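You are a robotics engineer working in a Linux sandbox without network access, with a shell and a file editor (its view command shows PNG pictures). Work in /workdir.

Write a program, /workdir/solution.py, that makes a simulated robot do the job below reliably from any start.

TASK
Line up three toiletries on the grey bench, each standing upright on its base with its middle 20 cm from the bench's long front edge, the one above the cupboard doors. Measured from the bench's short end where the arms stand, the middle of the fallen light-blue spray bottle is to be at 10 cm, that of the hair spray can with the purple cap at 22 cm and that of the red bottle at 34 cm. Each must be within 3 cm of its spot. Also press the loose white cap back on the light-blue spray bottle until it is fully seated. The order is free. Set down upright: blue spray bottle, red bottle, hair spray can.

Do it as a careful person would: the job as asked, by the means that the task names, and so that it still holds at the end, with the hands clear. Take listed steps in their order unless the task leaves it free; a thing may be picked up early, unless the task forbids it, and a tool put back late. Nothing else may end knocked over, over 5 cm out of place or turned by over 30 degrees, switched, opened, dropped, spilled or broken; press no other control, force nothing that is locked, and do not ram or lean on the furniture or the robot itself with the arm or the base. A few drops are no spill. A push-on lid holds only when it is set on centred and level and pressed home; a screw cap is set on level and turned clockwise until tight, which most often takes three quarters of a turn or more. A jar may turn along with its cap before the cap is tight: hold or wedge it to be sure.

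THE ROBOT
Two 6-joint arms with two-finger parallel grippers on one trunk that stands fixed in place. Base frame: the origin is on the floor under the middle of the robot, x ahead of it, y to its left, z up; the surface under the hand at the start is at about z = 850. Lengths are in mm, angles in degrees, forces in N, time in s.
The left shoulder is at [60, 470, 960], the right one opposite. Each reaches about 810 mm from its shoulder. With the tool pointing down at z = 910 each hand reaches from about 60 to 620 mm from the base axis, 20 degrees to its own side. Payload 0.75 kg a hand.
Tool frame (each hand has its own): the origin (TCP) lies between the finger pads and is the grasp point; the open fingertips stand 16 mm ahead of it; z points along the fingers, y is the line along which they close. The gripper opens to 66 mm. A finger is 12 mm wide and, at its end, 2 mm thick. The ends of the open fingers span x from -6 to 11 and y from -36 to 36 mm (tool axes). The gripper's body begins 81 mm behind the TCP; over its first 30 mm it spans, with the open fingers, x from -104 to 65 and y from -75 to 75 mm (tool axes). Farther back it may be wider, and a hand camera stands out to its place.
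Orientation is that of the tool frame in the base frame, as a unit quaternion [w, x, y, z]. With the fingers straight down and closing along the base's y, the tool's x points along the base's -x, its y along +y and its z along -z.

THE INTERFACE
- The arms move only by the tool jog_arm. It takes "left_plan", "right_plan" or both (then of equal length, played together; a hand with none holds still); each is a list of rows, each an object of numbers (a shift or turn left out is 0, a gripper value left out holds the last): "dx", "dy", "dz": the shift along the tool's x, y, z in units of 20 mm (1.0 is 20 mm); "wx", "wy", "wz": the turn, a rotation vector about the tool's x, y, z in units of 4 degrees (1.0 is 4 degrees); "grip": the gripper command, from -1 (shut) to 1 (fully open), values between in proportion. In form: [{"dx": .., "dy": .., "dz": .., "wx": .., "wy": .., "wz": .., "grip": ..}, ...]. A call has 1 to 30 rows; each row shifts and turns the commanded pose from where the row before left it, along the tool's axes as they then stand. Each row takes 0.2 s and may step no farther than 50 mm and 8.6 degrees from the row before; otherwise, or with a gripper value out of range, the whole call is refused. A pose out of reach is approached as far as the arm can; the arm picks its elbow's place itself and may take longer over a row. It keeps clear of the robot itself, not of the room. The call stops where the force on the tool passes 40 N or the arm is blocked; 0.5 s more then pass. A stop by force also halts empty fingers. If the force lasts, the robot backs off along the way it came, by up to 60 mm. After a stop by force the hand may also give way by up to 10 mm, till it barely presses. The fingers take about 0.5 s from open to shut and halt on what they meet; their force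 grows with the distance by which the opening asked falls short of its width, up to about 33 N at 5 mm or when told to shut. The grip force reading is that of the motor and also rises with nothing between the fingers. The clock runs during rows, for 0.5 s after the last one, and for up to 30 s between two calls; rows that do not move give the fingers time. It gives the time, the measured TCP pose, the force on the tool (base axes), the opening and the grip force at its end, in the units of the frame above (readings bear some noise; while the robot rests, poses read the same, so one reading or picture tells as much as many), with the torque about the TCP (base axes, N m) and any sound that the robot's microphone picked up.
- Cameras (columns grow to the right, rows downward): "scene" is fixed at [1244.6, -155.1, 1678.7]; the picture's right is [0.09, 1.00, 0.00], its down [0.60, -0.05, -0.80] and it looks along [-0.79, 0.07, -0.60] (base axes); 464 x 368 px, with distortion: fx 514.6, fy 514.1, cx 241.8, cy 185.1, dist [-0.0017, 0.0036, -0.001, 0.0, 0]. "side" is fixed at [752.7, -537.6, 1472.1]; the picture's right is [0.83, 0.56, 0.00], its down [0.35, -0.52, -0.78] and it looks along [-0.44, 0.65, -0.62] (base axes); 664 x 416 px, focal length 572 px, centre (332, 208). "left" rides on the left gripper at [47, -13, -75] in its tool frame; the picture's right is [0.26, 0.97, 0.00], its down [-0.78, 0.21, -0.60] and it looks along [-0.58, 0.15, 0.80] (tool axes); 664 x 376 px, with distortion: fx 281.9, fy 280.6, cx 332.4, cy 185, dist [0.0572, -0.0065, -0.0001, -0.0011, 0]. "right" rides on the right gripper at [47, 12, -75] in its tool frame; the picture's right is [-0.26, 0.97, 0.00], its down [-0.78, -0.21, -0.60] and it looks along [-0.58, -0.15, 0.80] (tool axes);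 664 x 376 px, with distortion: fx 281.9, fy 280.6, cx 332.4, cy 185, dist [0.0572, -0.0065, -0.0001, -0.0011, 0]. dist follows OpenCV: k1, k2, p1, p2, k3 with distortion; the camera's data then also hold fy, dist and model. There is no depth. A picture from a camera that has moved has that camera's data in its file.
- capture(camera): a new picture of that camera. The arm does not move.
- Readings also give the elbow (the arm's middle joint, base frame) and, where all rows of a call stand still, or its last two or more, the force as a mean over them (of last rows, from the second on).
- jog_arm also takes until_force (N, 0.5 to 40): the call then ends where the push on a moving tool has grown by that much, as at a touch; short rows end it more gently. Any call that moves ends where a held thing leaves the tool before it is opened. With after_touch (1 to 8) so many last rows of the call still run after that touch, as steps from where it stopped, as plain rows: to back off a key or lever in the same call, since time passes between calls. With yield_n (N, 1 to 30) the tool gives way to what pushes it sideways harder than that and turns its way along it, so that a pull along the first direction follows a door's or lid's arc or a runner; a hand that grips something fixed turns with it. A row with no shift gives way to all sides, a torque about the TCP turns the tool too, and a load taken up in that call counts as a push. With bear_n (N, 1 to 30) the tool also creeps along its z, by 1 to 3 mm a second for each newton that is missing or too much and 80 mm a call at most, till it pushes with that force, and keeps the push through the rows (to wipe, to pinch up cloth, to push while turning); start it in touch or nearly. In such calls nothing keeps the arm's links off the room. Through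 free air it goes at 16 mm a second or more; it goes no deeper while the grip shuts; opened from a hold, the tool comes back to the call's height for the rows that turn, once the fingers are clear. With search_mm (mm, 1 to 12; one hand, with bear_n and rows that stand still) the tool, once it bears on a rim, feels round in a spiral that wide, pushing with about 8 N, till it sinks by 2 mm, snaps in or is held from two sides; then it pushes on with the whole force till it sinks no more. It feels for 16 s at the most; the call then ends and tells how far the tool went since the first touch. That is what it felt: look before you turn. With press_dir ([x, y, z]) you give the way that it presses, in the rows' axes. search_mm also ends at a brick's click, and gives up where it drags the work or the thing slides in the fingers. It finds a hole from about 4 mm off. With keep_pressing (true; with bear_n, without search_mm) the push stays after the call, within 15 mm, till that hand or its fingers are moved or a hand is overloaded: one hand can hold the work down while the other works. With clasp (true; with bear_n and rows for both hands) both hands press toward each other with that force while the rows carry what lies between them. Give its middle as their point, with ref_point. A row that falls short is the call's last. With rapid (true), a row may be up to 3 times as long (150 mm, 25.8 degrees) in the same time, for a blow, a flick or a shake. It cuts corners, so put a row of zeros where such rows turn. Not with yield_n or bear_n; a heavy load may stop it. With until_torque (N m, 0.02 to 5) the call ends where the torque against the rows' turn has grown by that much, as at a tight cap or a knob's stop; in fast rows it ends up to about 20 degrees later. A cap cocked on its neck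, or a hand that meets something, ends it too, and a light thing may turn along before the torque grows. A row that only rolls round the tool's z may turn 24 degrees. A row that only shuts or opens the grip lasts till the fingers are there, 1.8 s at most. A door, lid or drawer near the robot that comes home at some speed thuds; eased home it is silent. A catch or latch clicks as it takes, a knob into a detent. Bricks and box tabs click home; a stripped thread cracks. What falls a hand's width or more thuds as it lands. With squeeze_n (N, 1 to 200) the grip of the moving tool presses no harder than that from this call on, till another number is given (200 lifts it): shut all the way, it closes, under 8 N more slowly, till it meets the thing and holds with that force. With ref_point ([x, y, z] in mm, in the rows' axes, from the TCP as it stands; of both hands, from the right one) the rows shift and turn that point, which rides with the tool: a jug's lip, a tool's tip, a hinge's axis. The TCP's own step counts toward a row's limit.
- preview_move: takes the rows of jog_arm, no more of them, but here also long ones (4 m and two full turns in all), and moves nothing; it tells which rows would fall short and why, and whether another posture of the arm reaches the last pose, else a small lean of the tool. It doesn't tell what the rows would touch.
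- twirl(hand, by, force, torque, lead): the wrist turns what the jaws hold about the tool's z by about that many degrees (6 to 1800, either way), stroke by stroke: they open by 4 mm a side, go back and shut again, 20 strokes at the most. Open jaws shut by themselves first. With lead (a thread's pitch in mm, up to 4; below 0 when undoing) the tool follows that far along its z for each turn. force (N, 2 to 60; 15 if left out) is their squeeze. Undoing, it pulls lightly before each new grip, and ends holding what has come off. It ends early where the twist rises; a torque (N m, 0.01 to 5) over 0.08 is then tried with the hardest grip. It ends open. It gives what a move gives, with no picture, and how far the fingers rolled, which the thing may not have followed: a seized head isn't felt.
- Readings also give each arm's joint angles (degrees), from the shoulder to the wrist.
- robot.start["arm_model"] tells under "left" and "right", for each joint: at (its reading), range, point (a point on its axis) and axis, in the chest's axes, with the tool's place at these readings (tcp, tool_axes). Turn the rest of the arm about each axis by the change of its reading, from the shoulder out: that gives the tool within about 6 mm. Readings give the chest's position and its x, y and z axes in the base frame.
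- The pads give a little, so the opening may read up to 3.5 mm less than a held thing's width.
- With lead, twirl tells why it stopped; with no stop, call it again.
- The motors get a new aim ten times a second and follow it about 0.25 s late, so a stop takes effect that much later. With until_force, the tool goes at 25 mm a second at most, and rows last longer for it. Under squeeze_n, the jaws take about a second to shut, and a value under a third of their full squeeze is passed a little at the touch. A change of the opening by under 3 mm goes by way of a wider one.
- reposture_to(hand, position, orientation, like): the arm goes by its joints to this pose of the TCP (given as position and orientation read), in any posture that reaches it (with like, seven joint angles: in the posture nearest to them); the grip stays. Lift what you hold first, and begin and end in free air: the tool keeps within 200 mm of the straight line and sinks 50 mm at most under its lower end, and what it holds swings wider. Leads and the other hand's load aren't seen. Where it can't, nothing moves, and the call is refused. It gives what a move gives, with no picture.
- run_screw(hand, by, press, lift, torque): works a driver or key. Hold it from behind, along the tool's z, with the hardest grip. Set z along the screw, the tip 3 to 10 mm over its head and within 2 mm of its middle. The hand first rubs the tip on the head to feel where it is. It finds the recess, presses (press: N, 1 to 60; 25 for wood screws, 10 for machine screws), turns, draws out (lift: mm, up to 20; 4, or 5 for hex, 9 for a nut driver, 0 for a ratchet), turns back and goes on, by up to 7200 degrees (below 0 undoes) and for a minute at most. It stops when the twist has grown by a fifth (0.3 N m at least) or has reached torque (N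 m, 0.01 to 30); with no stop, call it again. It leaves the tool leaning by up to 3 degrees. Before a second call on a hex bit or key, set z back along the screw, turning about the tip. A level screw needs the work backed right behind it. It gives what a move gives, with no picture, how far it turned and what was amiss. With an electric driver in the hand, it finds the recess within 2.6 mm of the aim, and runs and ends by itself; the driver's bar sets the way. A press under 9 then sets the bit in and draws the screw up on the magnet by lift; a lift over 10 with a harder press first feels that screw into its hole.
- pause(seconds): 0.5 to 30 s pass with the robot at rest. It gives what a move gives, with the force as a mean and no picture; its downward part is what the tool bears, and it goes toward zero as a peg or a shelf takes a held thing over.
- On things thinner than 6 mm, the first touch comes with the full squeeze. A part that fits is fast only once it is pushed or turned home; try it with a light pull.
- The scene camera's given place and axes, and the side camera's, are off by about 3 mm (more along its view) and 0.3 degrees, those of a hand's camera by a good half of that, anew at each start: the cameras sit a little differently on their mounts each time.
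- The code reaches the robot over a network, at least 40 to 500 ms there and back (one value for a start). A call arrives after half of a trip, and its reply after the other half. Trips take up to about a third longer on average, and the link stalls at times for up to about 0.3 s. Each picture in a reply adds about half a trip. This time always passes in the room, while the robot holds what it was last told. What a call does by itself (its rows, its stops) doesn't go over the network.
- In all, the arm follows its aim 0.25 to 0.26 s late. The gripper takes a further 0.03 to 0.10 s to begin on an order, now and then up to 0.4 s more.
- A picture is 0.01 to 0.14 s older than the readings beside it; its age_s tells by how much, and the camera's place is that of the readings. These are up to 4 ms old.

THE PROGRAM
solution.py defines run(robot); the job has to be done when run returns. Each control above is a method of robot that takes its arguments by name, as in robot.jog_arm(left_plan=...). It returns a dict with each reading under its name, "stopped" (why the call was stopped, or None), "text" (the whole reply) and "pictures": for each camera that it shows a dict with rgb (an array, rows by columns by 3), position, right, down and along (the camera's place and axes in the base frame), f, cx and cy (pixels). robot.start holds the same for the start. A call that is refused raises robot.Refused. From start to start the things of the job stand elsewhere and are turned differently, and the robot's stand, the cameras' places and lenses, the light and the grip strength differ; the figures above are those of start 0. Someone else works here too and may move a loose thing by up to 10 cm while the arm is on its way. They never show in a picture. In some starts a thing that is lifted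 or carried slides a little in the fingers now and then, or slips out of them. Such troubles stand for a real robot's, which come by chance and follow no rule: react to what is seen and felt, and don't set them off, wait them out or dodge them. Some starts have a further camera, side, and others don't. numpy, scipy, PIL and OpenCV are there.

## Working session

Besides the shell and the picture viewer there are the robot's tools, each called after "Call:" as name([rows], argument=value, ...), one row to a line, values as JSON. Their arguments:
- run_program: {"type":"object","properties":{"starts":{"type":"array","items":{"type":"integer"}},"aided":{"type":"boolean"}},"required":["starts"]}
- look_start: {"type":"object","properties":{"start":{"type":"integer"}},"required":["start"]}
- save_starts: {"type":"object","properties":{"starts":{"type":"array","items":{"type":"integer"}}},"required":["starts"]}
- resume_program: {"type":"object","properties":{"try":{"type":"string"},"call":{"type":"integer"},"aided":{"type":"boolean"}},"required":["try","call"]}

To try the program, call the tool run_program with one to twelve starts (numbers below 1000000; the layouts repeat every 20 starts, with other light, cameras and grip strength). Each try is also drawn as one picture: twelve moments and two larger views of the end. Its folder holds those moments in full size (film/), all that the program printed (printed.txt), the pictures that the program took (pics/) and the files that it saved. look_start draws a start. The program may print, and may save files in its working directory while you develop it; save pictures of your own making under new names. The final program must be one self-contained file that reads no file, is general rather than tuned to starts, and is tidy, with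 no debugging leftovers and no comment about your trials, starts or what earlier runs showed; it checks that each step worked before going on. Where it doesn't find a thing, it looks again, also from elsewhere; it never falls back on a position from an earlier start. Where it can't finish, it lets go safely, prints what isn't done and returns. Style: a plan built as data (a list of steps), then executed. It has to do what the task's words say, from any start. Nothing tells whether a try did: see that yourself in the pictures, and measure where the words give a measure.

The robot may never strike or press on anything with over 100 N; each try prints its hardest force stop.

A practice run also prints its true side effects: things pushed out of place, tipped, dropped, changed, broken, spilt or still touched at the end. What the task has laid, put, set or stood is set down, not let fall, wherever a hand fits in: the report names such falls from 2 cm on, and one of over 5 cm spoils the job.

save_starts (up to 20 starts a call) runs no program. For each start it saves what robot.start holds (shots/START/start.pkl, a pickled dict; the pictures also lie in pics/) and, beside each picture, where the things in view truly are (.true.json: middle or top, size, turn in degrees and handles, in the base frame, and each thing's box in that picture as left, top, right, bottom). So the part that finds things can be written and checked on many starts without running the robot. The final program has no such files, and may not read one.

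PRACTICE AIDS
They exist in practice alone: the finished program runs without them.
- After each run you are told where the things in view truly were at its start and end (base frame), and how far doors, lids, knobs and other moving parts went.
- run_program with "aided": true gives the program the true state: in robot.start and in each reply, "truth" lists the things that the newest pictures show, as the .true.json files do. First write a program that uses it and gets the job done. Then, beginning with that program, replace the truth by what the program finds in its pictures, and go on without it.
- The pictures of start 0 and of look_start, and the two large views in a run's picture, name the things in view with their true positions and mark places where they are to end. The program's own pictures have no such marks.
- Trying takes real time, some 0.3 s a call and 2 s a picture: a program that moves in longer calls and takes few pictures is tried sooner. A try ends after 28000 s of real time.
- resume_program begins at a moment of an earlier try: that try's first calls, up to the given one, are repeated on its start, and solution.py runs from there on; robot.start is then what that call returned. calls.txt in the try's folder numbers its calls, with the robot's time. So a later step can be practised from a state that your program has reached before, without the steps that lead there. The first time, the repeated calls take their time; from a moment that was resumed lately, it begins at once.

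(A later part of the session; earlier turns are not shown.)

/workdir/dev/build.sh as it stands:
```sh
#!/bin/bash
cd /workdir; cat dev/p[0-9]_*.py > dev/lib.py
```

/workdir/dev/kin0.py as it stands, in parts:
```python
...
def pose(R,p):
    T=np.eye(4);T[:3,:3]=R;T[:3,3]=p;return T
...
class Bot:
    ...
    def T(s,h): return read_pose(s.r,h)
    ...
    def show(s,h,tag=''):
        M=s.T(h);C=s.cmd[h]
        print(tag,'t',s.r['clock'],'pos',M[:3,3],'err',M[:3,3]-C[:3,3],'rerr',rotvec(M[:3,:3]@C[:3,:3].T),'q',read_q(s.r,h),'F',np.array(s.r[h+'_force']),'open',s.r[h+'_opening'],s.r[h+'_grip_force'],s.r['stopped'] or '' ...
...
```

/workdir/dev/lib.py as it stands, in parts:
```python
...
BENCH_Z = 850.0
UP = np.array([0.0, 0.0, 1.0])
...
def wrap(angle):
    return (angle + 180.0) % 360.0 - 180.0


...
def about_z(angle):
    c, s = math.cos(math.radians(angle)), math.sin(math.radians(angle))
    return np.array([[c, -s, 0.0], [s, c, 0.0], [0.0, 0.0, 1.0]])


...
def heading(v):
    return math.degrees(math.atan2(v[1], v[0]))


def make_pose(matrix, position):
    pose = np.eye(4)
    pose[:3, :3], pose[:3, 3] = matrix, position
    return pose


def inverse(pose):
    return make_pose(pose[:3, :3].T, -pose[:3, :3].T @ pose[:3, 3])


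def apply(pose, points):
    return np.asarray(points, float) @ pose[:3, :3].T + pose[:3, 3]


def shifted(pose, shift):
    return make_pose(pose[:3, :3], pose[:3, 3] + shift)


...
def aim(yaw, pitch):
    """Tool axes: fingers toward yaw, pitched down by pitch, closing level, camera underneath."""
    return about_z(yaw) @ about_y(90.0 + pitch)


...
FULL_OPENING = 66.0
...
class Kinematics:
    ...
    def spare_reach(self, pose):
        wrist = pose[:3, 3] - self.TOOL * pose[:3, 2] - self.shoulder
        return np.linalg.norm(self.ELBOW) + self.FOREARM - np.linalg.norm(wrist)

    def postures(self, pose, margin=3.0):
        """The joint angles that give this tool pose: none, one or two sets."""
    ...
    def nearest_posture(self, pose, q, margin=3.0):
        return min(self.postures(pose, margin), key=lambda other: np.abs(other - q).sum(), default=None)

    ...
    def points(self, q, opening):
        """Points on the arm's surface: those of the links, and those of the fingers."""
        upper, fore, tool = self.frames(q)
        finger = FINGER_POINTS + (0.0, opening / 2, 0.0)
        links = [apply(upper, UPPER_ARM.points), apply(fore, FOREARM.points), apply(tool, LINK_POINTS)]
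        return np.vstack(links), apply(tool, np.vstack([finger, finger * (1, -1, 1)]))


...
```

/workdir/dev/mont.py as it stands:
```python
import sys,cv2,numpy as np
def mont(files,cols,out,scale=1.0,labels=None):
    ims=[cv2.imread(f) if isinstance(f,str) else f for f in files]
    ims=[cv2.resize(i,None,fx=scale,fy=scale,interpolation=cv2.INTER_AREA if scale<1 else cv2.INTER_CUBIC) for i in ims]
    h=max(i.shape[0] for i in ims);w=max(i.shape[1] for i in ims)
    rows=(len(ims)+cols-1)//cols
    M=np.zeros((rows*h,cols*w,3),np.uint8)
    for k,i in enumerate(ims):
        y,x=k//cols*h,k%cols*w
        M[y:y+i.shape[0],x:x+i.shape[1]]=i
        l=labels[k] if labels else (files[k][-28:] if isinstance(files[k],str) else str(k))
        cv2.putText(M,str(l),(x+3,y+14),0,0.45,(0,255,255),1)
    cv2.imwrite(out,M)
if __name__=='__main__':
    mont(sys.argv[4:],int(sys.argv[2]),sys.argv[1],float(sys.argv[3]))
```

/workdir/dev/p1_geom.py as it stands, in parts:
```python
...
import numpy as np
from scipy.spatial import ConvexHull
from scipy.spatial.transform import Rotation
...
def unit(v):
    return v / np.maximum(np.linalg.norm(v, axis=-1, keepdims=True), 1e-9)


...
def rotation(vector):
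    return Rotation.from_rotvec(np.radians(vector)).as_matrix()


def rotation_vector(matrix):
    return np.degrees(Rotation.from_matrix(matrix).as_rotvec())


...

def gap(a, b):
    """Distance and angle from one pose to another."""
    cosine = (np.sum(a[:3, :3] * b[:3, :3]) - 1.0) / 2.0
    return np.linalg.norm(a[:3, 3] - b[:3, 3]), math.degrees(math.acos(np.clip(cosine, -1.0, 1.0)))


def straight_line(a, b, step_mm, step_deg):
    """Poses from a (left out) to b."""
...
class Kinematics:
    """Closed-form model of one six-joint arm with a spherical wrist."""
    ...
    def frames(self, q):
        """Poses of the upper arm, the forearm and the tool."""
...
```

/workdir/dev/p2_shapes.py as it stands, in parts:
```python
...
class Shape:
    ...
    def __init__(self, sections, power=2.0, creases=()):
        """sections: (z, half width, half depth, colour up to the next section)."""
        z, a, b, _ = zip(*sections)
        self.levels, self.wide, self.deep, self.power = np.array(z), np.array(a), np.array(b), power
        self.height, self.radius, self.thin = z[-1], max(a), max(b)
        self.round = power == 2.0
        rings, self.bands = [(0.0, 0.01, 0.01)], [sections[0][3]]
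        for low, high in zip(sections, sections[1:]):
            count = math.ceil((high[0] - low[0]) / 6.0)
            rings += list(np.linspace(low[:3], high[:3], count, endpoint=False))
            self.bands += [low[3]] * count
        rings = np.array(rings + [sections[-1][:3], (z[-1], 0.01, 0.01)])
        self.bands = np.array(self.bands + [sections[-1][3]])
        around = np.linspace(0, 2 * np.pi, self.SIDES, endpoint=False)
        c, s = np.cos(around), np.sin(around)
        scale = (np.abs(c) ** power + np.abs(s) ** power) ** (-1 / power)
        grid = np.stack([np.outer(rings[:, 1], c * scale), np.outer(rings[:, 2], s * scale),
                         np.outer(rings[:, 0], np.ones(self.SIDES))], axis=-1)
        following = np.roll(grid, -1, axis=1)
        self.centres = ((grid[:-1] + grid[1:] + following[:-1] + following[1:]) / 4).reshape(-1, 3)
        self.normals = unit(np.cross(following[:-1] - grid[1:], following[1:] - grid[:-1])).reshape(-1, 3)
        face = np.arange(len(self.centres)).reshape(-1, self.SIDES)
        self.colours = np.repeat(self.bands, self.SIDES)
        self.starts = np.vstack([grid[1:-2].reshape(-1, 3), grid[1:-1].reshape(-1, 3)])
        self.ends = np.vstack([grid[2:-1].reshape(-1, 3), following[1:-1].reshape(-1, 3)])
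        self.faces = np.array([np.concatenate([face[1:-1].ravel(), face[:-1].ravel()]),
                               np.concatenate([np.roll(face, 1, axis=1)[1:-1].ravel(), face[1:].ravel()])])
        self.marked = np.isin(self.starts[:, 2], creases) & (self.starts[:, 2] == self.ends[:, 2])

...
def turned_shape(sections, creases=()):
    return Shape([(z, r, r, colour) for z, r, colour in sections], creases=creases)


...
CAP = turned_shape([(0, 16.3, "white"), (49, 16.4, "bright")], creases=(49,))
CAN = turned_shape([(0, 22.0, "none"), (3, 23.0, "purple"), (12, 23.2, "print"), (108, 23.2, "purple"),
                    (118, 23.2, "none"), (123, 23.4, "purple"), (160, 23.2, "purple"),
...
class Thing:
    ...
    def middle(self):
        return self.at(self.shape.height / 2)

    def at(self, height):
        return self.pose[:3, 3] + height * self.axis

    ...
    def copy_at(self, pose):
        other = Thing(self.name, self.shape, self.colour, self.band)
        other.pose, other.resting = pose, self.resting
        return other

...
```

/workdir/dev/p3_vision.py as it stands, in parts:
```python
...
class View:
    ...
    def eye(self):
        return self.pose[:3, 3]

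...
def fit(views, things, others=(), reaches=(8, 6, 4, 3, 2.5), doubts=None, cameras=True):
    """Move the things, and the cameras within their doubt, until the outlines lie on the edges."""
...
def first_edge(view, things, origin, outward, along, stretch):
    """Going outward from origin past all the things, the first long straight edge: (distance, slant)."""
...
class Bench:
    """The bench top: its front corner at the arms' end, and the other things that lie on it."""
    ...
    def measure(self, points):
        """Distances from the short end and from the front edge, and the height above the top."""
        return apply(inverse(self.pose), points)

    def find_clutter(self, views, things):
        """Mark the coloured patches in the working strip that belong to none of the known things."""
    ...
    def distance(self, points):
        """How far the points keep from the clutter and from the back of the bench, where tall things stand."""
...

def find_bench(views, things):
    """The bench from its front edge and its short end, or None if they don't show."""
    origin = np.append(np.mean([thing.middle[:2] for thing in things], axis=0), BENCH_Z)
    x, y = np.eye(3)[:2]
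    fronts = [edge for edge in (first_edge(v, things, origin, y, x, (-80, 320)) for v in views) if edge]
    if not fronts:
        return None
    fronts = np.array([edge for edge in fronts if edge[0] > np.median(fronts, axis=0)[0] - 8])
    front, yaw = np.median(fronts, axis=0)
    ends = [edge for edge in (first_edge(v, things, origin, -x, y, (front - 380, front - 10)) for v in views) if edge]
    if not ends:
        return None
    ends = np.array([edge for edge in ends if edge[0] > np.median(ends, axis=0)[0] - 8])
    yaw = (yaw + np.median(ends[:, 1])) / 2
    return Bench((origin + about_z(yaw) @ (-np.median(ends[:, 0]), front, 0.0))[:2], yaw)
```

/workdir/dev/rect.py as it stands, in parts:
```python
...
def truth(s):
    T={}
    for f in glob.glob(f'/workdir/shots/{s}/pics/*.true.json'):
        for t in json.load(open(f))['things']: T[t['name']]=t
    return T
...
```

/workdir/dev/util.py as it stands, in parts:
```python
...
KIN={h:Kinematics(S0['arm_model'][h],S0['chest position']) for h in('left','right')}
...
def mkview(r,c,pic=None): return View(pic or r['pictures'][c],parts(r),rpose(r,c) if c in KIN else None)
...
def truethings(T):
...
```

```bash
cd /workdir && python3 - <<'E'
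s=open('dev/p3_vision.py').read()
a=s.index('def find_bench')
s=s[:a]+'''def agreed_edge(edges):
    """The middle one of the views' findings (the inner one of two), with the slant of those near it."""
    edges = np.array(sorted(edge for edge in edges if edge)).reshape(-1, 2)
    if not len(edges):
        return None
    return np.median(edges[np.abs(edges[:, 0] - edges[(len(edges) - 1) // 2, 0]) < 8], axis=0)


def find_bench(views, things):
    """The bench from its front edge and its short end, or None if they don't show."""
    origin = np.append(np.mean([thing.middle[:2] for thing in things], axis=0), BENCH_Z)
    x, y = np.eye(3)[:2]
    front = agreed_edge(first_edge(view, things, origin, y, x, (-80, 320)) for view in views)
    if front is None:
        return None
    end = agreed_edge(first_edge(view, things, origin, -x, y, (front[0] - 380, front[0] - 10)) for view in views)
    if end is None:
        return None
    yaw = (front[1] + end[1]) / 2
    return Bench((origin + about_z(yaw) @ (-end[0], front[0], 0.0))[:2], yaw)


'''
open('dev/p3_vision.py','w').write(s)
E
cat > dev/p4_plan.py <<'E'
# ---------------------------------------------------------------- choosing grasps and places

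SPOTS = {"spray": (100.0, 200.0), "can": (220.0, 200.0), "red": (340.0, 200.0)}
CLOSE_ENOUGH = 17.0
BACK_OFF = 60.0
LIFT = 30.0
CAP_HOVER = 52.0
UNDONE_COST = 200.0
DETOUR_COST = 7.0

Hold = namedtuple("Hold", "pitch height cost spins")
Transfer = namedtuple("Transfer", "cost hand grasp posture target")
Step = namedtuple("Step", "action thing spot yaw")

ALL_ROUND = dict.fromkeys(range(0, 360, 15), 0.0)
ACROSS_THIN = {side + turn: abs(turn) / 5.0 for side in (0, 180) for turn in (-15, 0, 15)}
ACROSS_WIDE = {90: 0.0, 270: 0.0}
HOLDS = {
    "spray": [Hold(pitch, height, abs(height - 90) / 30 + pitch / 80, ALL_ROUND)
              for pitch in (0, 10, 25, 45) for height in (82, 94, 108)],
    "can": [Hold(pitch, height, abs(pitch - 35) / 40, ALL_ROUND) for pitch in (5, 20, 35, 50) for height in (86, 100)],
    "red": [Hold(pitch, height, abs(pitch - 35) / 40, ACROSS_THIN) for pitch in (10, 22, 35, 50) for height in (105, 125)]
           + [Hold(pitch, 153, 14.0, ACROSS_WIDE) for pitch in (0, 15, 30, 50)],
    "cap": [Hold(pitch, 33, abs(pitch - 72) / 10, ALL_ROUND) for pitch in (36, 56, 64, 72, 80)],
}


def backed_off(tool, distance=BACK_OFF):
    return shifted(tool, -distance * tool[:3, 2])


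def shortfall(value, enough, scale):
    return (np.maximum(enough - value, 0.0) / scale) ** 2


class Stances:
    """Many tool poses at one place, each with a cost for reach and for nearness to things."""

    def __init__(self, arms, bench, own, tools, rise):
        """tools: (hand, tool pose, cost, label). The hand has to back off from each and to rise by rise."""
        self.hands, self.tools, self.labels, self.postures, costs, points = [], [], [], [], [], []
        for hand, tool, cost, label in tools:
            arm = arms[hand]
            around = [backed_off(tool), shifted(tool, rise * UP)]
            spare = min(arm.spare_reach(pose) for pose in [tool] + around)
            if spare < 8.0:
                continue
            for q in arm.postures(tool, 6.0):
                near = [arm.nearest_posture(pose, q, 5.0) for pose in around]
                if any(other is None or np.abs(other - q).max() > 40 for other in near):
                    continue
                links, fingers = arm.points(q, FULL_OPENING)
                swept = np.vstack([links, fingers, *arm.points(near[0], FULL_OPENING)])
                room = min(bench.distance(swept).min(), links[:, 2].min() - BENCH_Z + 8.0,
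                           min(thing.distance(links).min() for thing in own) + 15.0)
                if room < 12.0:
                    continue
                joint_room = min(np.minimum(p - arm.limits[:, 0], arm.limits[:, 1] - p).min() for p in [q] + near)
                costs.append(cost + shortfall(room, 36.0, 9.0) + shortfall(spare, 45.0, 18.0)
                             + shortfall(joint_room, 20.0, 8.0) + shortfall(abs(q[4]), 25.0, 9.0)
                             + shortfall(-abs(q[3]), -100.0, 30.0))
                for column, value in zip((self.hands, self.tools, self.labels, self.postures, points),
                                         (hand, tool, label, q, swept.astype(np.float32))):
                    column.append(value)
        self.base_costs, self.points, self.rooms = np.array(costs), np.array(points), {}

    def costs(self, obstacles):
        room = np.full(len(self.base_costs), 1e3)
        for thing in obstacles if len(room) else ():
            key = thing.pose.tobytes()
            if key not in self.rooms:
                self.rooms[key] = thing.distance(self.points.reshape(-1, 3)).reshape(len(room), -1).min(axis=1)
            room = np.minimum(room, self.rooms[key])
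        return np.where(room < 9.0, np.inf, self.base_costs + shortfall(room, 36.0, 7.0))


class Planner:
    """Finds the order of the moves, and for each the hand and the grasp."""

    def __init__(self, arms, bench):
        self.arms, self.bench, self.stances = arms, bench, {}

    def goal(self, key):
        return self.bench.spot(*SPOTS[key])

    def in_place(self, key, thing, tolerance=CLOSE_ENOUGH):
        return key in SPOTS and thing.upright and np.linalg.norm((thing.middle - self.goal(key))[:2]) < tolerance

    def grasps(self, key, thing):
        """Tool poses on the thing, from above if it lies, with the fingertips clear of the bench."""
        for index, hold in enumerate(HOLDS[key]):
            spins = hold.spins
            if not thing.upright:
                above = heading(-thing.pose[2, :2])
                spins = {above + lean: abs(lean) / 8.0 for lean in (-14, -7, 0, 7, 14)} if thing.shape.round else spins
            for spin, cost in spins.items():
                tool = thing.pose @ make_pose(aim(spin, hold.pitch), (0.0, 0.0, hold.height))
                tips = apply(tool, [(x, y, 16.0) for x in (-6, 7) for y in (-35, 35)])
                lack = BENCH_Z + 5.0 - tips[:, 2].min()
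                if lack > 0:
                    if lack > -9.0 * tool[2, 2]:
                        continue
                    tool = backed_off(tool, lack / -tool[2, 2])
                for hand in self.arms:
                    yield hand, tool, hold.cost + cost, (index, spin)

    def picks(self, key, thing):
        name = key, thing.pose.tobytes()
        if name not in self.stances:
            self.stances[name] = Stances(self.arms, self.bench, [thing], self.grasps(key, thing), LIFT)
        return self.stances[name]

    def places(self, key, thing, spot, under):
        name = key, "to", spot.tobytes()
        if name not in self.stances:
            tools = [(hand, make_pose(aim(yaw, hold.pitch), spot + hold.height * UP), 0.0, (index, yaw))
                     for hand in self.arms for index, hold in enumerate(HOLDS[key]) for yaw in ALL_ROUND
                     if not under or hold.pitch > 50]
            own = [thing.copy_at(make_pose(np.eye(3), spot)), *under]
            self.stances[name] = Stances(self.arms, self.bench, own, tools, CAP_HOVER if under else LIFT)
        return self.stances[name]

    def transfer(self, things, key, spot, yaw=None):
        """The best way to take a thing and stand it at the spot (the cap on the bottle, with no spot)."""
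        thing, others = things[key], [other for name, other in things.items() if name != key]
        under = [] if spot is not None else [things["spray"]]
        spot = under[0].at(CAP_SEAT) if under else spot
        beside = [other for other in others if other not in under]
        column = spot + np.linspace(10.0, thing.shape.height, 8)[:, None] * UP
        if any(other.distance(column).min() < thing.shape.radius + 12.0 for other in beside):
            return None
        picks, places = self.picks(key, thing), self.places(key, thing, spot, under)
        if not picks.labels or not places.labels:
            return None
        first, second = np.array(picks.labels), np.array(places.labels)
        yaws = second[:, 1] - first[:, 1:]
        fitting = (first[:, :1] == second[:, 0]) & (np.array(picks.hands)[:, None] == np.array(places.hands))
        if yaw is not None:
            fitting &= np.abs(wrap(2 * (yaws - yaw))) < 16
        swing = np.abs(np.array(picks.postures)[:, None] - np.array(places.postures))[..., [3, 5]].max(axis=-1)
        costs = np.where(fitting, picks.costs(others)[:, None] + places.costs(beside) + (swing / 90.0) ** 2, np.inf)
        i, j = np.unravel_index(np.argmin(costs), costs.shape)
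        if not np.isfinite(costs[i, j]):
            return None
        return Transfer(costs[i, j], picks.hands[i], inverse(thing.pose) @ picks.tools[i], picks.postures[i],
                        make_pose(about_z(yaws[i, j]), spot))

    def resting_spots(self, things, key):
        """Free places, well inside the bench's edges, where a thing may stand for a while."""
        others = [other for name, other in things.items() if name != key]
        here = things[key].middle
        grid = np.array([self.bench.spot(end, front) for end in range(60, 420, 20) for front in range(60, 380, 20)])
        room = np.min([other.distance(grid + 20 * UP) for other in others] + [self.bench.distance(grid)], axis=0)
        taken = np.min([np.linalg.norm(grid - self.goal(name), axis=1) for name in SPOTS if name != key], axis=0)
        reach = np.linalg.norm(grid - self.arms["right"].shoulder, axis=1)
        costs = (shortfall(room, 110.0, 25.0) + shortfall(taken, 110.0, 25.0) + shortfall(-reach, -660.0, 30.0)
                 + np.linalg.norm(grid - here, axis=1) / 150.0)
        spots = []
        for index in np.argsort(costs):
            if len(spots) < 4 and room[index] > 50 and all(np.linalg.norm(grid[index] - spot) > 70 for spot in spots):
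                spots.append(grid[index])
        return spots

    def cheapest(self, things, detours, known):
        """The cost and the moves (key, spot, yaw) of the best way on, with at most so many of the detours."""
        state = tuple((key, thing.pose[:3, 3].round().tobytes(), round(heading(thing.pose[:3, 0]) % 180) * (not thing.shape.round))
                      for key, thing in things.items()) + (bool(detours),)
        if state in known:
            return known[state]
        undone = [key for key, thing in things.items() if not self.in_place(key, thing)]
        moves = [((key, self.goal(key), None), False) for key in undone if key != "cap"]
        if "cap" in undone and "spray" not in undone:
            moves.append((("cap", None, None), False))
        best = UNDONE_COST * len(undone), []
        for move, detour in moves + [(move, True) for move in detours if undone]:
            key, spot, yaw = move
            transfer = self.transfer(things, *move)
            if transfer is None or transfer.cost + detour * DETOUR_COST >= best[0]:
                continue
            after = dict(things)
            if spot is None:
                del after["cap"]
            else:
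                after[key] = things[key].copy_at(make_pose(about_z(yaw or 0.0), spot))
            cost, rest = self.cheapest(after, [] if detour else detours, known)
            cost += transfer.cost + detour * DETOUR_COST
            if cost < best[0]:
                best = cost, [move] + rest
        known[state] = best
        return best

    def plan(self, things):
        """The steps that are left to do, as far as a way is found."""
        self.stances.clear()
        known = {}
        cost, moves = self.cheapest(things, [], known)
        if cost > 3 * DETOUR_COST:
            detours = [(key, spot, yaw) for key, thing in things.items() for spot in self.resting_spots(things, key)
                       for yaw in ([None] if thing.shape.round else range(0, 180, 30))]
            cost, moves = self.cheapest(things, detours, known)
        steps = []
        for key, spot, yaw in moves:
            actions = ("pick", "press_on", "check_cap") if spot is None else ("pick", "set_down", "check_stands")
            steps += [Step(action, key, spot, yaw) for action in actions]
        return steps


E
python3 - <<'E'
s=open('/workdir/dev/p2_shapes.py').read()
if 'CAP_SEAT' not in s:
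    s=s.replace('''CAN = turned_shape(''','''CAP_SEAT = 141.0
CAPPED = turned_shape([(0, 20.0, "white"), (2.5, 22.5, "white"), (7, 22.6, "blue"), (132.3, 22.6, "white"),
                       (136.6, 20.5, "white"), (CAP_SEAT, 16.3, "white"), (CAP_SEAT + 49, 16.4, "bright")],
                      creases=(7, 132.3))
CAN = turned_shape(''')
open('/workdir/dev/p2_shapes.py','w').write(s)
E
cat > dev/t_plan.py <<'E'
from util import *
for s in map(int,sys.argv[1:]):
    r=pickle.load(open(f'/workdir/shots/{s}/start.pkl','rb'));T=truth(s);x0,y0=T['bench front']['top'][0]-780,T['bench front']['top'][1]+128
    th=truethings(T);V=[mkview(r,c) for c in('scene','side')]
    for v in V: fit([v],list(th.values()),doubts=[np.array([.02,.02,.03,.04,.04,.03])]*4)
    th=truethings(T)
    B=Bench((x0,y0),0);B.find_clutter(V,list(th.values()))
    t0=time.time();P=Planner(KIN,B);steps=P.plan(th);out=''
    for st in steps:
        if st.action!='pick':continue
        t=P.transfer(th,st.thing,st.spot,st.yaw);tool=th[st.thing].pose@t.grasp;t2=t.target@t.grasp
        out+=' | %s%s %s c%.0f p%.0f h%.0f y%.0f>%.0f'%(st.thing,'' if st.spot is None or st.thing in SPOTS and np.allclose(st.spot,P.goal(st.thing)) else '@%d,%d'%tuple(B.measure(st.spot)[:2]),t.hand[0],t.cost,-np.degrees(np.arcsin(t.grasp[2,2])),t.grasp[2,3],heading(tool[:3,2]) if th[st.thing].upright else np.degrees(np.arcsin(tool[2,1])),heading(t2[:3,2]))
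        if st.spot is None: del th['cap']
        else: th[st.thing]=th[st.thing].copy_at(t.target)
    print(s,(x0,y0),'%.1fs'%(time.time()-t0),out,flush=True)
E
export OMP_NUM_THREADS=1; bash dev/build.sh; cd dev; python3 t_plan.py $(seq 0 19)
```

```text
Traceback (most recent call last):
  File "/workdir/dev/t_plan.py", line 8, in <module>
    t0=time.time();P=Planner(KIN,B);steps=P.plan(th);out=''
                                          ~~~~~~^^^^
  File "/workdir/dev/lib.py", line 1011, in plan
    cost, moves = self.cheapest(things, detours, known)
                  ~~~~~~~~~~~~~^^^^^^^^^^^^^^^^^^^^^^^^
  File "/workdir/dev/lib.py", line 996, in cheapest
    cost, rest = self.cheapest(after, [] if detour else detours, known)
                 ~~~~~~~~~~~~~^^^^^^^^^^^^^^^^^^^^^^^^^^^^^^^^^^^^^^^^^
  File "/workdir/dev/lib.py", line 996, in cheapest
    cost, rest = self.cheapest(after, [] if detour else detours, known)
                 ~~~~~~~~~~~~~^^^^^^^^^^^^^^^^^^^^^^^^^^^^^^^^^^^^^^^^^
  File "/workdir/dev/lib.py", line 996, in cheapest
    cost, rest = self.cheapest(after, [] if detour else detours, known)
                 ~~~~~~~~~~~~~^^^^^^^^^^^^^^^^^^^^^^^^^^^^^^^^^^^^^^^^^
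  File "/workdir/dev/lib.py", line 988, in cheapest
    transfer = self.transfer(things, *move)
  File "/workdir/dev/lib.py", line 936, in transfer
    thing, others = things[key], [other for name, other in things.items() if name != key]
                    ~~~~~~^^^^^
KeyError: 'cap'
```

```bash
cd /workdir && sed -i 's/\[(move, True) for move in detours if undone\]/[(move, True) for move in detours if undone and move[0] in things]/' dev/p4_plan.py && export OMP_NUM_THREADS=1; bash dev/build.sh; cd dev; python3 t_plan.py $(seq 0 19)
```

```text
0 (270.0, 80.0) 5.2s  | red r c10 p50 h125 y19>0 | cap@220,320 r c1 p72 h33 y-90>-15 | spray r c0 p-0 h94 y-0>45 | cap r c0 p72 h33 y-0>15 | can l c1 p5 h100 y-98>-75
1 (270.0, 80.0) 5.2s  | red r c8 p35 h105 y81>0 | cap@220,340 r c1 p72 h33 y-90>-30 | spray r c1 p-0 h94 y-0>45 | can l c1 p5 h100 y-97>-75 | cap r c0 p72 h33 y-15>-0
2 (270.0, 80.0) 4.7s  | cap@220,320 r c1 p72 h33 y-90>-15 | red r c4 p50 h125 y40>-0 | spray r c1 p-0 h94 y-0>45 | cap r c0 p72 h33 y-0>30 | can l c1 p5 h100 y-101>-75
3 (270.0, 80.0) 0.7s  | red r c0 p35 h125 y6>0 | spray r c2 p-0 h94 y-7>-0 | can l c1 p5 h100 y-91>-75 | cap r c14 p56 h33 y60>90
4 (270.0, 130.0) 5.2s  | red l c5 p10 h125 y-95>-60 | cap@220,320 r c6 p72 h33 y-90>-15 | spray r c8 p-0 h94 y-0>45 | cap r c3 p72 h33 y-0>90 | can l c1 p20 h100 y-86>-90
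5 (320.0, 130.0) 5.0s  | red r c5 p22 h125 y72>15 | cap@220,320 r c5 p72 h33 y-90>-30 | spray r c10 p-0 h82 y7>45 | cap r c4 p64 h33 y-15>15 | can l c1 p5 h100 y-106>-75
6 (320.0, 130.0) 4.4s  | red r c25 p30 h153 y83>15 | spray r c15 p-0 h108 y14>45 | can l c1 p5 h100 y-90>-75 | cap r c13 p72 h33 y45>45
7 (270.0, 80.0) 0.7s  | red r c1 p22 h125 y28>-15 | spray r c2 p-0 h94 y-7>-0 | can l c1 p5 h100 y-88>-75 | cap r c14 p56 h33 y60>90
8 (270.0, 130.0) 4.5s  | can@100,60 l c0 p35 h100 y-123>-105 | red r c10 p22 h125 y38>-0 | spray r c5 p-0 h94 y-0>0 | can l c0 p20 h100 y-135>-90 | cap r c17 p80 h33 y45>45
9 (320.0, 130.0) 4.2s  | red@60,60 l c7 p22 h125 y-54>-0 | red r c8 p22 h125 y0>15 | spray r c18 p-0 h108 y14>45 | can l c1 p5 h100 y-95>-75 | cap r c15 p56 h33 y60>90
10 (270.0, 80.0) 5.2s  | red r c9 p35 h125 y53>15 | cap@200,320 r c1 p72 h33 y-90>-30 | spray r c0 p-0 h94 y-0>45 | cap r c0 p72 h33 y-15>-0 | can l c1 p5 h100 y-93>-75
11 (270.0, 80.0) 4.5s  | spray r c1 p-0 h108 y-0>15 | cap r c11 p72 h33 y45>60 | can@80,60 l c0 p35 h86 y27>15 | red r c7 p50 h125 y36>0 | can l c1 p5 h100 y-90>-75
12 (270.0, 80.0) 0.7s  | red r c3 p35 h125 y8>0 | spray r c2 p-0 h94 y-7>-0 | can l c1 p5 h100 y-103>-75 | cap r c12 p56 h33 y60>90
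13 (270.0, 130.0) 4.8s  | red r c18 p30 h153 y94>0 | cap@220,340 r c3 p72 h33 y-90>-30 | spray r c2 p-0 h94 y-0>45 | cap r c1 p64 h33 y-30>-15 | can l c0 p20 h100 y-143>-90
14 (270.0, 130.0) 4.8s  | red l c7 p10 h125 y-128>-60 | cap@220,320 r c5 p72 h33 y-90>-15 | spray r c7 p-0 h94 y-0>45 | cap r c3 p72 h33 y-0>75 | can l c1 p20 h100 y-90>-90
15 (320.0, 80.0) 4.8s  | red r c5 p35 h105 y40>15 | cap@200,320 r c1 p72 h33 y-90>-75 | spray r c1 p-0 h94 y-0>45 | cap r c0 p72 h33 y-15>0 | can l c5 p5 h100 y-113>-75
16 (270.0, 130.0) 3.6s  | red l c8 p10 h105 y-49>-60 | can@60,80 r c0 p35 h100 y14>15 | spray r c5 p-0 h108 y-0>15 | can l c0 p20 h100 y-135>-90 | cap r c13 p72 h33 y45>45
17 (270.0, 80.0) 4.8s  | red r c4 p50 h125 y55>-0 | cap@220,320 r c2 p72 h33 y75>-0 | spray r c4 p-0 h94 y-0>45 | cap r c1 p72 h33 y-15>-45 | can l c1 p5 h100 y-83>-75
18 (270.0, 130.0) 4.7s  | red r c8 p35 h125 y21>0 | cap@220,320 r c3 p72 h33 y-90>-15 | spray r c7 p-0 h108 y-0>45 | cap r c2 p64 h33 y-15>45 | can l c0 p20 h100 y-128>-90
19 (270.0, 80.0) 5.2s  | red r c15 p50 h105 y88>15 | cap@220,320 r c1 p72 h33 y-90>-15 | spray r c0 p-0 h94 y-0>45 | cap r c0 p72 h33 y-0>15 | can l c1 p5 h100 y-100>-75
```

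```bash
cd /workdir && sed -i 's/^from scipy.spatial import ConvexHull/from scipy.sparse.csgraph import dijkstra\nfrom scipy.spatial import ConvexHull/' dev/p1_geom.py && cat > dev/p5_arm.py <<'E'
# ---------------------------------------------------------------- moving an arm

class Setback(Exception):
    """A step didn't work or the bench has changed: look again and make a new plan."""


def find_path(kin, start, goal, room):
    """Postures from start to goal that keep their distance; room(postures) gives that for each."""
    nodes = [start, goal]
    ends = [kin.tool(start), kin.tool(goal)]
    for q, tool in zip((start, goal, (start + goal) / 2), ends + straight_line(*ends, 1e3, 360)[:0] + [kin.tool((start + goal) / 2)]):
        inward = unit((kin.shoulder - tool[:3, 3]) * (1, 1, 0))
        for rise, back, pull in [(r, b, p) for r in (0, 50, 120, 200) for b, p in ((0, 0), (70, 0), (0, 90))][1:]:
            nodes.append(kin.nearest_posture(shifted(backed_off(tool, back), rise * UP + pull * inward), q))
    chance = np.random.default_rng(0)
    for share in chance.random(25):
        q = start + share * (goal - start) + chance.normal((0, -15, 0, 0, 0, 0), (18, 12, 18, 15, 15, 15))
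        nodes.append(np.clip(q, kin.limits[:, 0] + 8, kin.limits[:, 1] - 8))
    nodes = np.array([q for q in nodes if q is not None])
    rooms = room(nodes)
    least = min(16.0, rooms[:2].min() - 2.0)
    nodes, rooms = nodes[rooms > least], rooms[rooms > least]
    lengths = np.linalg.norm((nodes[:, None] - nodes) * (9, 8, 6, 2, 3.5, 2), axis=-1) + 1e-3
    costs, tried = lengths + 25.0, np.zeros(lengths.shape, bool)
    for attempt in range(400):
        usable = np.isfinite(costs) & (tried | (attempt < 399))
        total, before = dijkstra(np.where(usable, costs, 0.0), indices=0, return_predecessors=True)
        if not np.isfinite(total[1]):
            return None
        route = [1]
        while route[0]:
            route.insert(0, before[route[0]])
        fresh = [(i, j) for i, j in zip(route, route[1:]) if not tried[i, j]]
        if not fresh:
            return nodes[route]
        i, j = fresh[0]
        along = room(np.linspace(nodes[i], nodes[j], 2 + int(lengths[i, j] / 18)))
        cost = lengths[i, j] * (1 + shortfall(along, 45.0, 9.0).mean()) + 25.0
        costs[i, j] = costs[j, i] = cost if along.min() > least else np.inf
        tried[i, j] = tried[j, i] = True
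    return None


class Arm:
    """One arm: its readings, the pose it was told to take, and how far its readings are off."""

    def __init__(self, robot, hand):
        self.robot, self.hand = robot, hand
        self.kin = Kinematics(robot.start["arm_model"][hand], robot.start["chest position"])
        self.take_readings(robot.start)
        self.command = self.reading.copy()
        self.error, self.sighted_at = np.zeros(6), None
        self.held, self.in_hand = None, None

    def take_readings(self, reply):
        w, x, y, z = reply[self.hand + "_orientation"]
        self.reading = make_pose(Rotation.from_quat([x, y, z, w]).as_matrix(), reply[self.hand + "_position"])
        self.posture = np.array(reply[self.hand + "_joint angles"])[Kinematics.MOVING]
        self.opening = reply[self.hand + "_opening"]
        self.force = np.array(reply[self.hand + "_force"])

    @property
    def tool(self):
        """Where the hand truly is, as far as the pictures have shown."""
        return make_pose(rotation(self.error[:3]) @ self.reading[:3, :3], self.reading[:3, 3] + self.error[3:])

    def reading_for(self, tool):
        return make_pose(rotation(-self.error[:3]) @ tool[:3, :3], tool[:3, 3] - self.error[3:])

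    def sighted(self, tool):
        self.error, self.sighted_at = difference(tool, self.reading), self.reading.copy()

    @property
    def doubt(self):
        """How far off the hand may be; this grows with the way since it was last sighted."""
        distance, angle = (1e3, 0.0) if self.sighted_at is None else gap(self.reading, self.sighted_at)
        return np.array([3.5] * 3 + [7.0] * 3) * min(1.0, 0.1 + distance / 250 + angle / 50)

    def distance(self, points):
        """About how far the points keep from this arm."""
        _, fore, tool = self.kin.frames(self.posture)
        joints = [self.kin.shoulder, fore[:3, 3], apply(tool, (0, 0, -200)), apply(tool, (0, 0, -100)), tool[:3, 3]]
        gaps = []
        for a, b, radius in zip(joints, joints[1:], (75.0, 45.0, 100.0, 60.0)):
            share = np.clip((points - a) @ (b - a) / np.sum((b - a) ** 2), 0.0, 1.0)
            gaps.append(np.linalg.norm(points - a - share[:, None] * (b - a), axis=1) - radius)
        return np.min(gaps, axis=0)

    def jog(self, rows, **options):
        reply = self.robot.jog_arm(**{self.hand + "_plan": rows}, **options)
        self.take_readings(reply)
        if reply["stopped"] or options:
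            self.command = self.reading.copy()
        if self.held:
            self.held.pose = self.tool @ self.in_hand
        return reply

    def follow(self, poses, **options):
        """Lead the commanded pose through the poses."""
        rows = []
        for pose in poses:
            for part in straight_line(self.command, pose, 45.0, 8.0):
                step = inverse(self.command) @ part
                values = np.r_[step[:3, 3] / 20, rotation_vector(step[:3, :3]) / 4]
                rows.append(dict(zip(("dx", "dy", "dz", "wx", "wy", "wz"), map(float, values))))
                self.command = part
        for first in range(0, len(rows), 30):
            reply = self.jog(rows[first:first + 30], **options)
            if reply["stopped"] and not options:
                raise Setback(f"the {self.hand} arm was stopped: {reply['stopped']}")
        return reply

    def settle(self, tool, within=1.5, tries=3):
        """Lean the command past the aim until the readings show the hand there."""
        wanted = self.reading_for(tool)
        for _ in range(tries):
            distance, angle = gap(self.reading, wanted)
            if distance < within and angle < 0.6 * within:
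                return
            lead = difference(self.command, self.reading) + difference(wanted, self.reading) * 0.9 - difference(wanted, self.reading)
            lead = lead + difference(wanted, self.reading) * 0.0
            self.follow([displaced(wanted, np.clip(lead, -MOST_LEAD, MOST_LEAD))] * 2)

    def slide(self, tool, step=8.0, within=1.5):
        """Go straight to a pose nearby."""
        lead = np.clip(difference(self.command, self.reading), -MOST_LEAD, MOST_LEAD)
        poses = straight_line(self.command, displaced(self.reading_for(tool), lead), step, 2.5)
        self.follow(poses + poses[-1:])
        self.settle(tool, within)

    def travel(self, tool, obstacles, like=None, step=30.0):
        """Go to a pose by way of the joints, clear of the obstacles (each has a distance method)."""
        start = self.kin.nearest_posture(self.command, self.posture, 0.0)
        if start is None or np.abs(start - self.posture).max() > 25:
            start = self.posture
        like = start if like is None else like
        lead = np.clip(self.command[2, 3] - self.reading[2, 3], 0.0, 10.0) * UP
        goals = [self.kin.nearest_posture(pose, like, 2.0) for pose in (shifted(self.reading_for(tool), lead), tool)]
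        goal = next((q for q in goals if q is not None), None)
        if goal is None:
            raise Setback(f"the {self.hand} arm can't reach its aim")
        load = apply(self.in_hand, self.held.shape.hull) if self.held else np.empty((0, 3))

        def room(postures):
            points = np.array([np.vstack([*self.kin.points(q, self.opening), apply(self.kin.tool(q), load)])
                               for q in postures]) + self.error[3:] - lead
            flat = points.reshape(-1, 3)
            gaps = [flat[:, 2] - BENCH_Z + 16.0] + [obstacle.distance(flat) for obstacle in obstacles]
            return np.min(gaps, axis=0).reshape(len(points), -1).min(axis=1)

        route = find_path(self.kin, start, goal, room)
        if route is None:
            raise Setback(f"no free way for the {self.hand} arm")
        poses = []
        for a, b in zip(route, route[1:]):
            probes = [self.kin.tool(q) for q in np.linspace(a, b, 9)]
            distance, angle = np.max([gap(p, q) for p, q in zip(probes, probes[1:])], axis=0) * 8
            count = math.ceil(max(distance / step, 5 * angle / step, 4 * np.abs(b - a).max() / step, 1))
            poses += [self.kin.tool(q) for q in np.linspace(a, b, count + 1)[1:]] + [self.kin.tool(b)]
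        self.follow(poses)
        distance, angle = gap(self.reading, poses[-1])
        if distance > 35 or angle > 12:
            raise Setback(f"the {self.hand} arm fell short of its aim")

    def open_to(self, opening, wait=1):
        self.jog([{"grip": float(np.clip(2 * opening / FULL_OPENING - 1, -1, 1))}] * wait)


E
python3 - <<'E'
s=open('/workdir/dev/p5_arm.py').read()
s=s.replace('''    ends = [kin.tool(start), kin.tool(goal)]
    for q, tool in zip((start, goal, (start + goal) / 2), ends + straight_line(*ends, 1e3, 360)[:0] + [kin.tool((start + goal) / 2)]):
''','''    for q in (start, goal, (start + goal) / 2):
        tool = kin.tool(q)
''')
s=s.replace('''            lead = difference(self.command, self.reading) + difference(wanted, self.reading) * 0.9 - difference(wanted, self.reading)
            lead = lead + difference(wanted, self.reading) * 0.0
''','''            lead = difference(self.command, self.reading)
''')
s=s.replace('''class Setback''','''MOST_LEAD = np.array([6.0] * 3 + [22.0] * 3)


class Setback''')
open('/workdir/dev/p5_arm.py','w').write(s)
s=open('/workdir/dev/p1_geom.py').read()
s=s.replace('''def gap(a, b):''','''def difference(a, b):
    """The turn and the shift (base axes) that lead from pose b to pose a."""
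    return np.r_[rotation_vector(a[:3, :3] @ b[:3, :3].T), a[:3, 3] - b[:3, 3]]


def displaced(pose, change):
    return make_pose(rotation(change[:3]) @ pose[:3, :3], pose[:3, 3] + change[3:])


def gap(a, b):''')
open('/workdir/dev/p1_geom.py','w').write(s)
s=open('/workdir/dev/p2_shapes.py').read()
s=s.replace('''        following = np.roll(grid, -1, axis=1)
''','''        following = np.roll(grid, -1, axis=1)
        self.hull = grid[np.r_[1:len(grid) - 2:3, -2], ::4].reshape(-1, 3)
''')
open('/workdir/dev/p2_shapes.py','w').write(s)
E
python3 - <<'E'
import json
d=json.load(open('/workdir/shots/0/pics/000_side.true.json'))
for t in d['things']:
    if any(k in t['name'] for k in('mist','cap','can','lid','oil')): print(t)
import pickle
r=pickle.load(open('/workdir/shots/0/start.pkl','rb'));print(r.keys());print(r['pictures']['left'].keys())
D=pickle.load(open('/workdir/runs/003_start0/data.pkl','rb'));print(D['log'][3]['text']);print(D['log'][3].keys());print(D['pics'][0][1].keys())
E
```

```text
{'name': 'face mist bottle', 'centre': [421.0, -120.0, 872.0], 'size': [45.0, 45.0, 162.0], 'yaw': 90.0, 'tilt': 90, 'foot_top_z': [846.0, 898.0], 'box': [247, 270, 355, 342]}
{'name': 'hair oil bottle', 'centre': [464.0, 33.0, 932.0], 'size': [62.0, 34.0, 163.0], 'yaw': -176.0, 'tilt': 0, 'foot_top_z': [850.0, 1013.0], 'box': [367, 182, 410, 275]}
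{'name': 'hair spray can', 'centre': [303.0, -13.0, 927.0], 'size': [48.0, 48.0, 154.0], 'yaw': 37.0, 'tilt': 0, 'foot_top_z': [850.0, 1004.0], 'box': [264, 185, 298, 255]}
{'name': 'lid', 'centre': [303.0, -13.0, 994.0], 'size': [48.0, 48.0, 43.0], 'yaw': 37.0, 'tilt': 0, 'foot_top_z': [973.0, 1016.0], 'box': [274, 153, 294, 193]}
{'name': 'spray cap', 'centre': [380.0, -200.0, 874.0], 'size': [33.0, 32.0, 49.0], 'yaw': 90.0, 'tilt': 0, 'foot_top_z': [850.0, 899.0], 'box': [226, 310, 255, 353]}
{'name': 'hair oil flip lid', 'centre': [464.0, 33.0, 1020.0], 'handles': [[463.0, 51.0, 1018.0]], 'moves': 'turns', 'axis': [1.0, 0.07, 0.0], 'pivot': [465.0, 17.0, 1014.0], 'now': -0.0, 'shut_open': [0.0, 150.0], 'box': [373, 166, 408, 190]}
{'name': 'bottle cap', 'centre': [362.0, -242.0, 865.0], 'size': [30.0, 30.0, 21.0], 'yaw': 166.0, 'tilt': 89, 'foot_top_z': [850.0, 880.0], 'box': [196, 338, 223, 366]}
{'name': 'face mist spray button', 'centre': [514.0, -120.0, 872.0], 'handles': [[521.0, -120.0, 872.0]], 'moves': 'slides', 'axis': [-1.0, 0.0, 0.0], 'now': -0.0, 'shut_open': [0.0, 5.0], 'box': [350, 331, 366, 346]}
{'name': 'lid', 'centre': [640.0, -480.0, 1051.0], 'size': [38.0, 38.0, 30.0], 'yaw': -175.0, 'tilt': 0, 'foot_top_z': [1036.0, 1066.0]}
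{'name': 'bottle cap', 'centre': [675.0, -362.0, 865.0], 'size': [30.0, 30.0, 21.0], 'yaw': -122.0, 'tilt': 89, 'foot_top_z': [850.0, 880.0]}
dict_keys(['stopped', 'text', 'clock', 'left_position', 'left_orientation', 'left_force', 'left_moment', 'left_opening', 'left_grip_force', 'left_joint angles', 'left_elbow', 'right_position', 'right_orientation', 'right_force', 'right_moment', 'right_opening', 'right_grip_force', 'right_joint angles', 'right_elbow', 'chest position', 'chest axes', 'pictures', 'arm_model'])
dict_keys(['position', 'right', 'down', 'along', 'f', 'cx', 'cy', 'fy', 'dist', 'model', 'age_s', 'rgb'])
clock: 8.6
left_position: [249.7, 180.4, 1099.7]
left_orientation: [0.147, 0.491, 0.854, -0.087]
left_force: [4.4, -8.8, 5.3]
left_moment: [0.36, 0.17, 0.09]
left_opening: 65.9
left_grip_force: 0.1
left_joint angles: [55.9, -15.0, 0.0, 100.6, 1.6, 74.8, -4.1]
left_elbow: [48.8, 486.9, 1265.0]
right_position: [376.6, -123.1, 962.2]
right_orientation: [-0.085, -0.17, 0.982, -0.017]
right_force: [-12.9, -13.7, -2.1]
right_moment: [-0.4, 0.25, 0.0]
right_opening: 65.9
right_grip_force: 0.1
right_joint angles: [45.9, 30.2, 0.0, 65.7, 4.1, 93.2, 26.1]
right_elbow: [200.8, -324.9, 1189.0]
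right joints allow a turn about the tool's z of: [150.0, -200.0]
chest position: [-0.0, 0.1, 960.0]
chest axes: [[1.0, 0.0, 0.0], [0.0, 1.0, 0.0], [0.0, 0.0, 1.0]]
dict_keys(['what', 'h', 'cmd', 'stopped', 'text', 'clock', 'left_position', 'left_orientation', 'left_force', 'left_moment', 'left_opening', 'left_grip_force', 'left_joint angles', 'left_elbow', 'right_position', 'right_orientation', 'right_force', 'right_moment', 'right_opening', 'right_grip_force', 'right_joint angles', 'right_elbow', "right joints allow a turn about the tool's z of", 'chest position', 'chest axes', 'truth'])
dict_keys(['stopped', 'text', 'taken', 'truth', 'pictures'])
```

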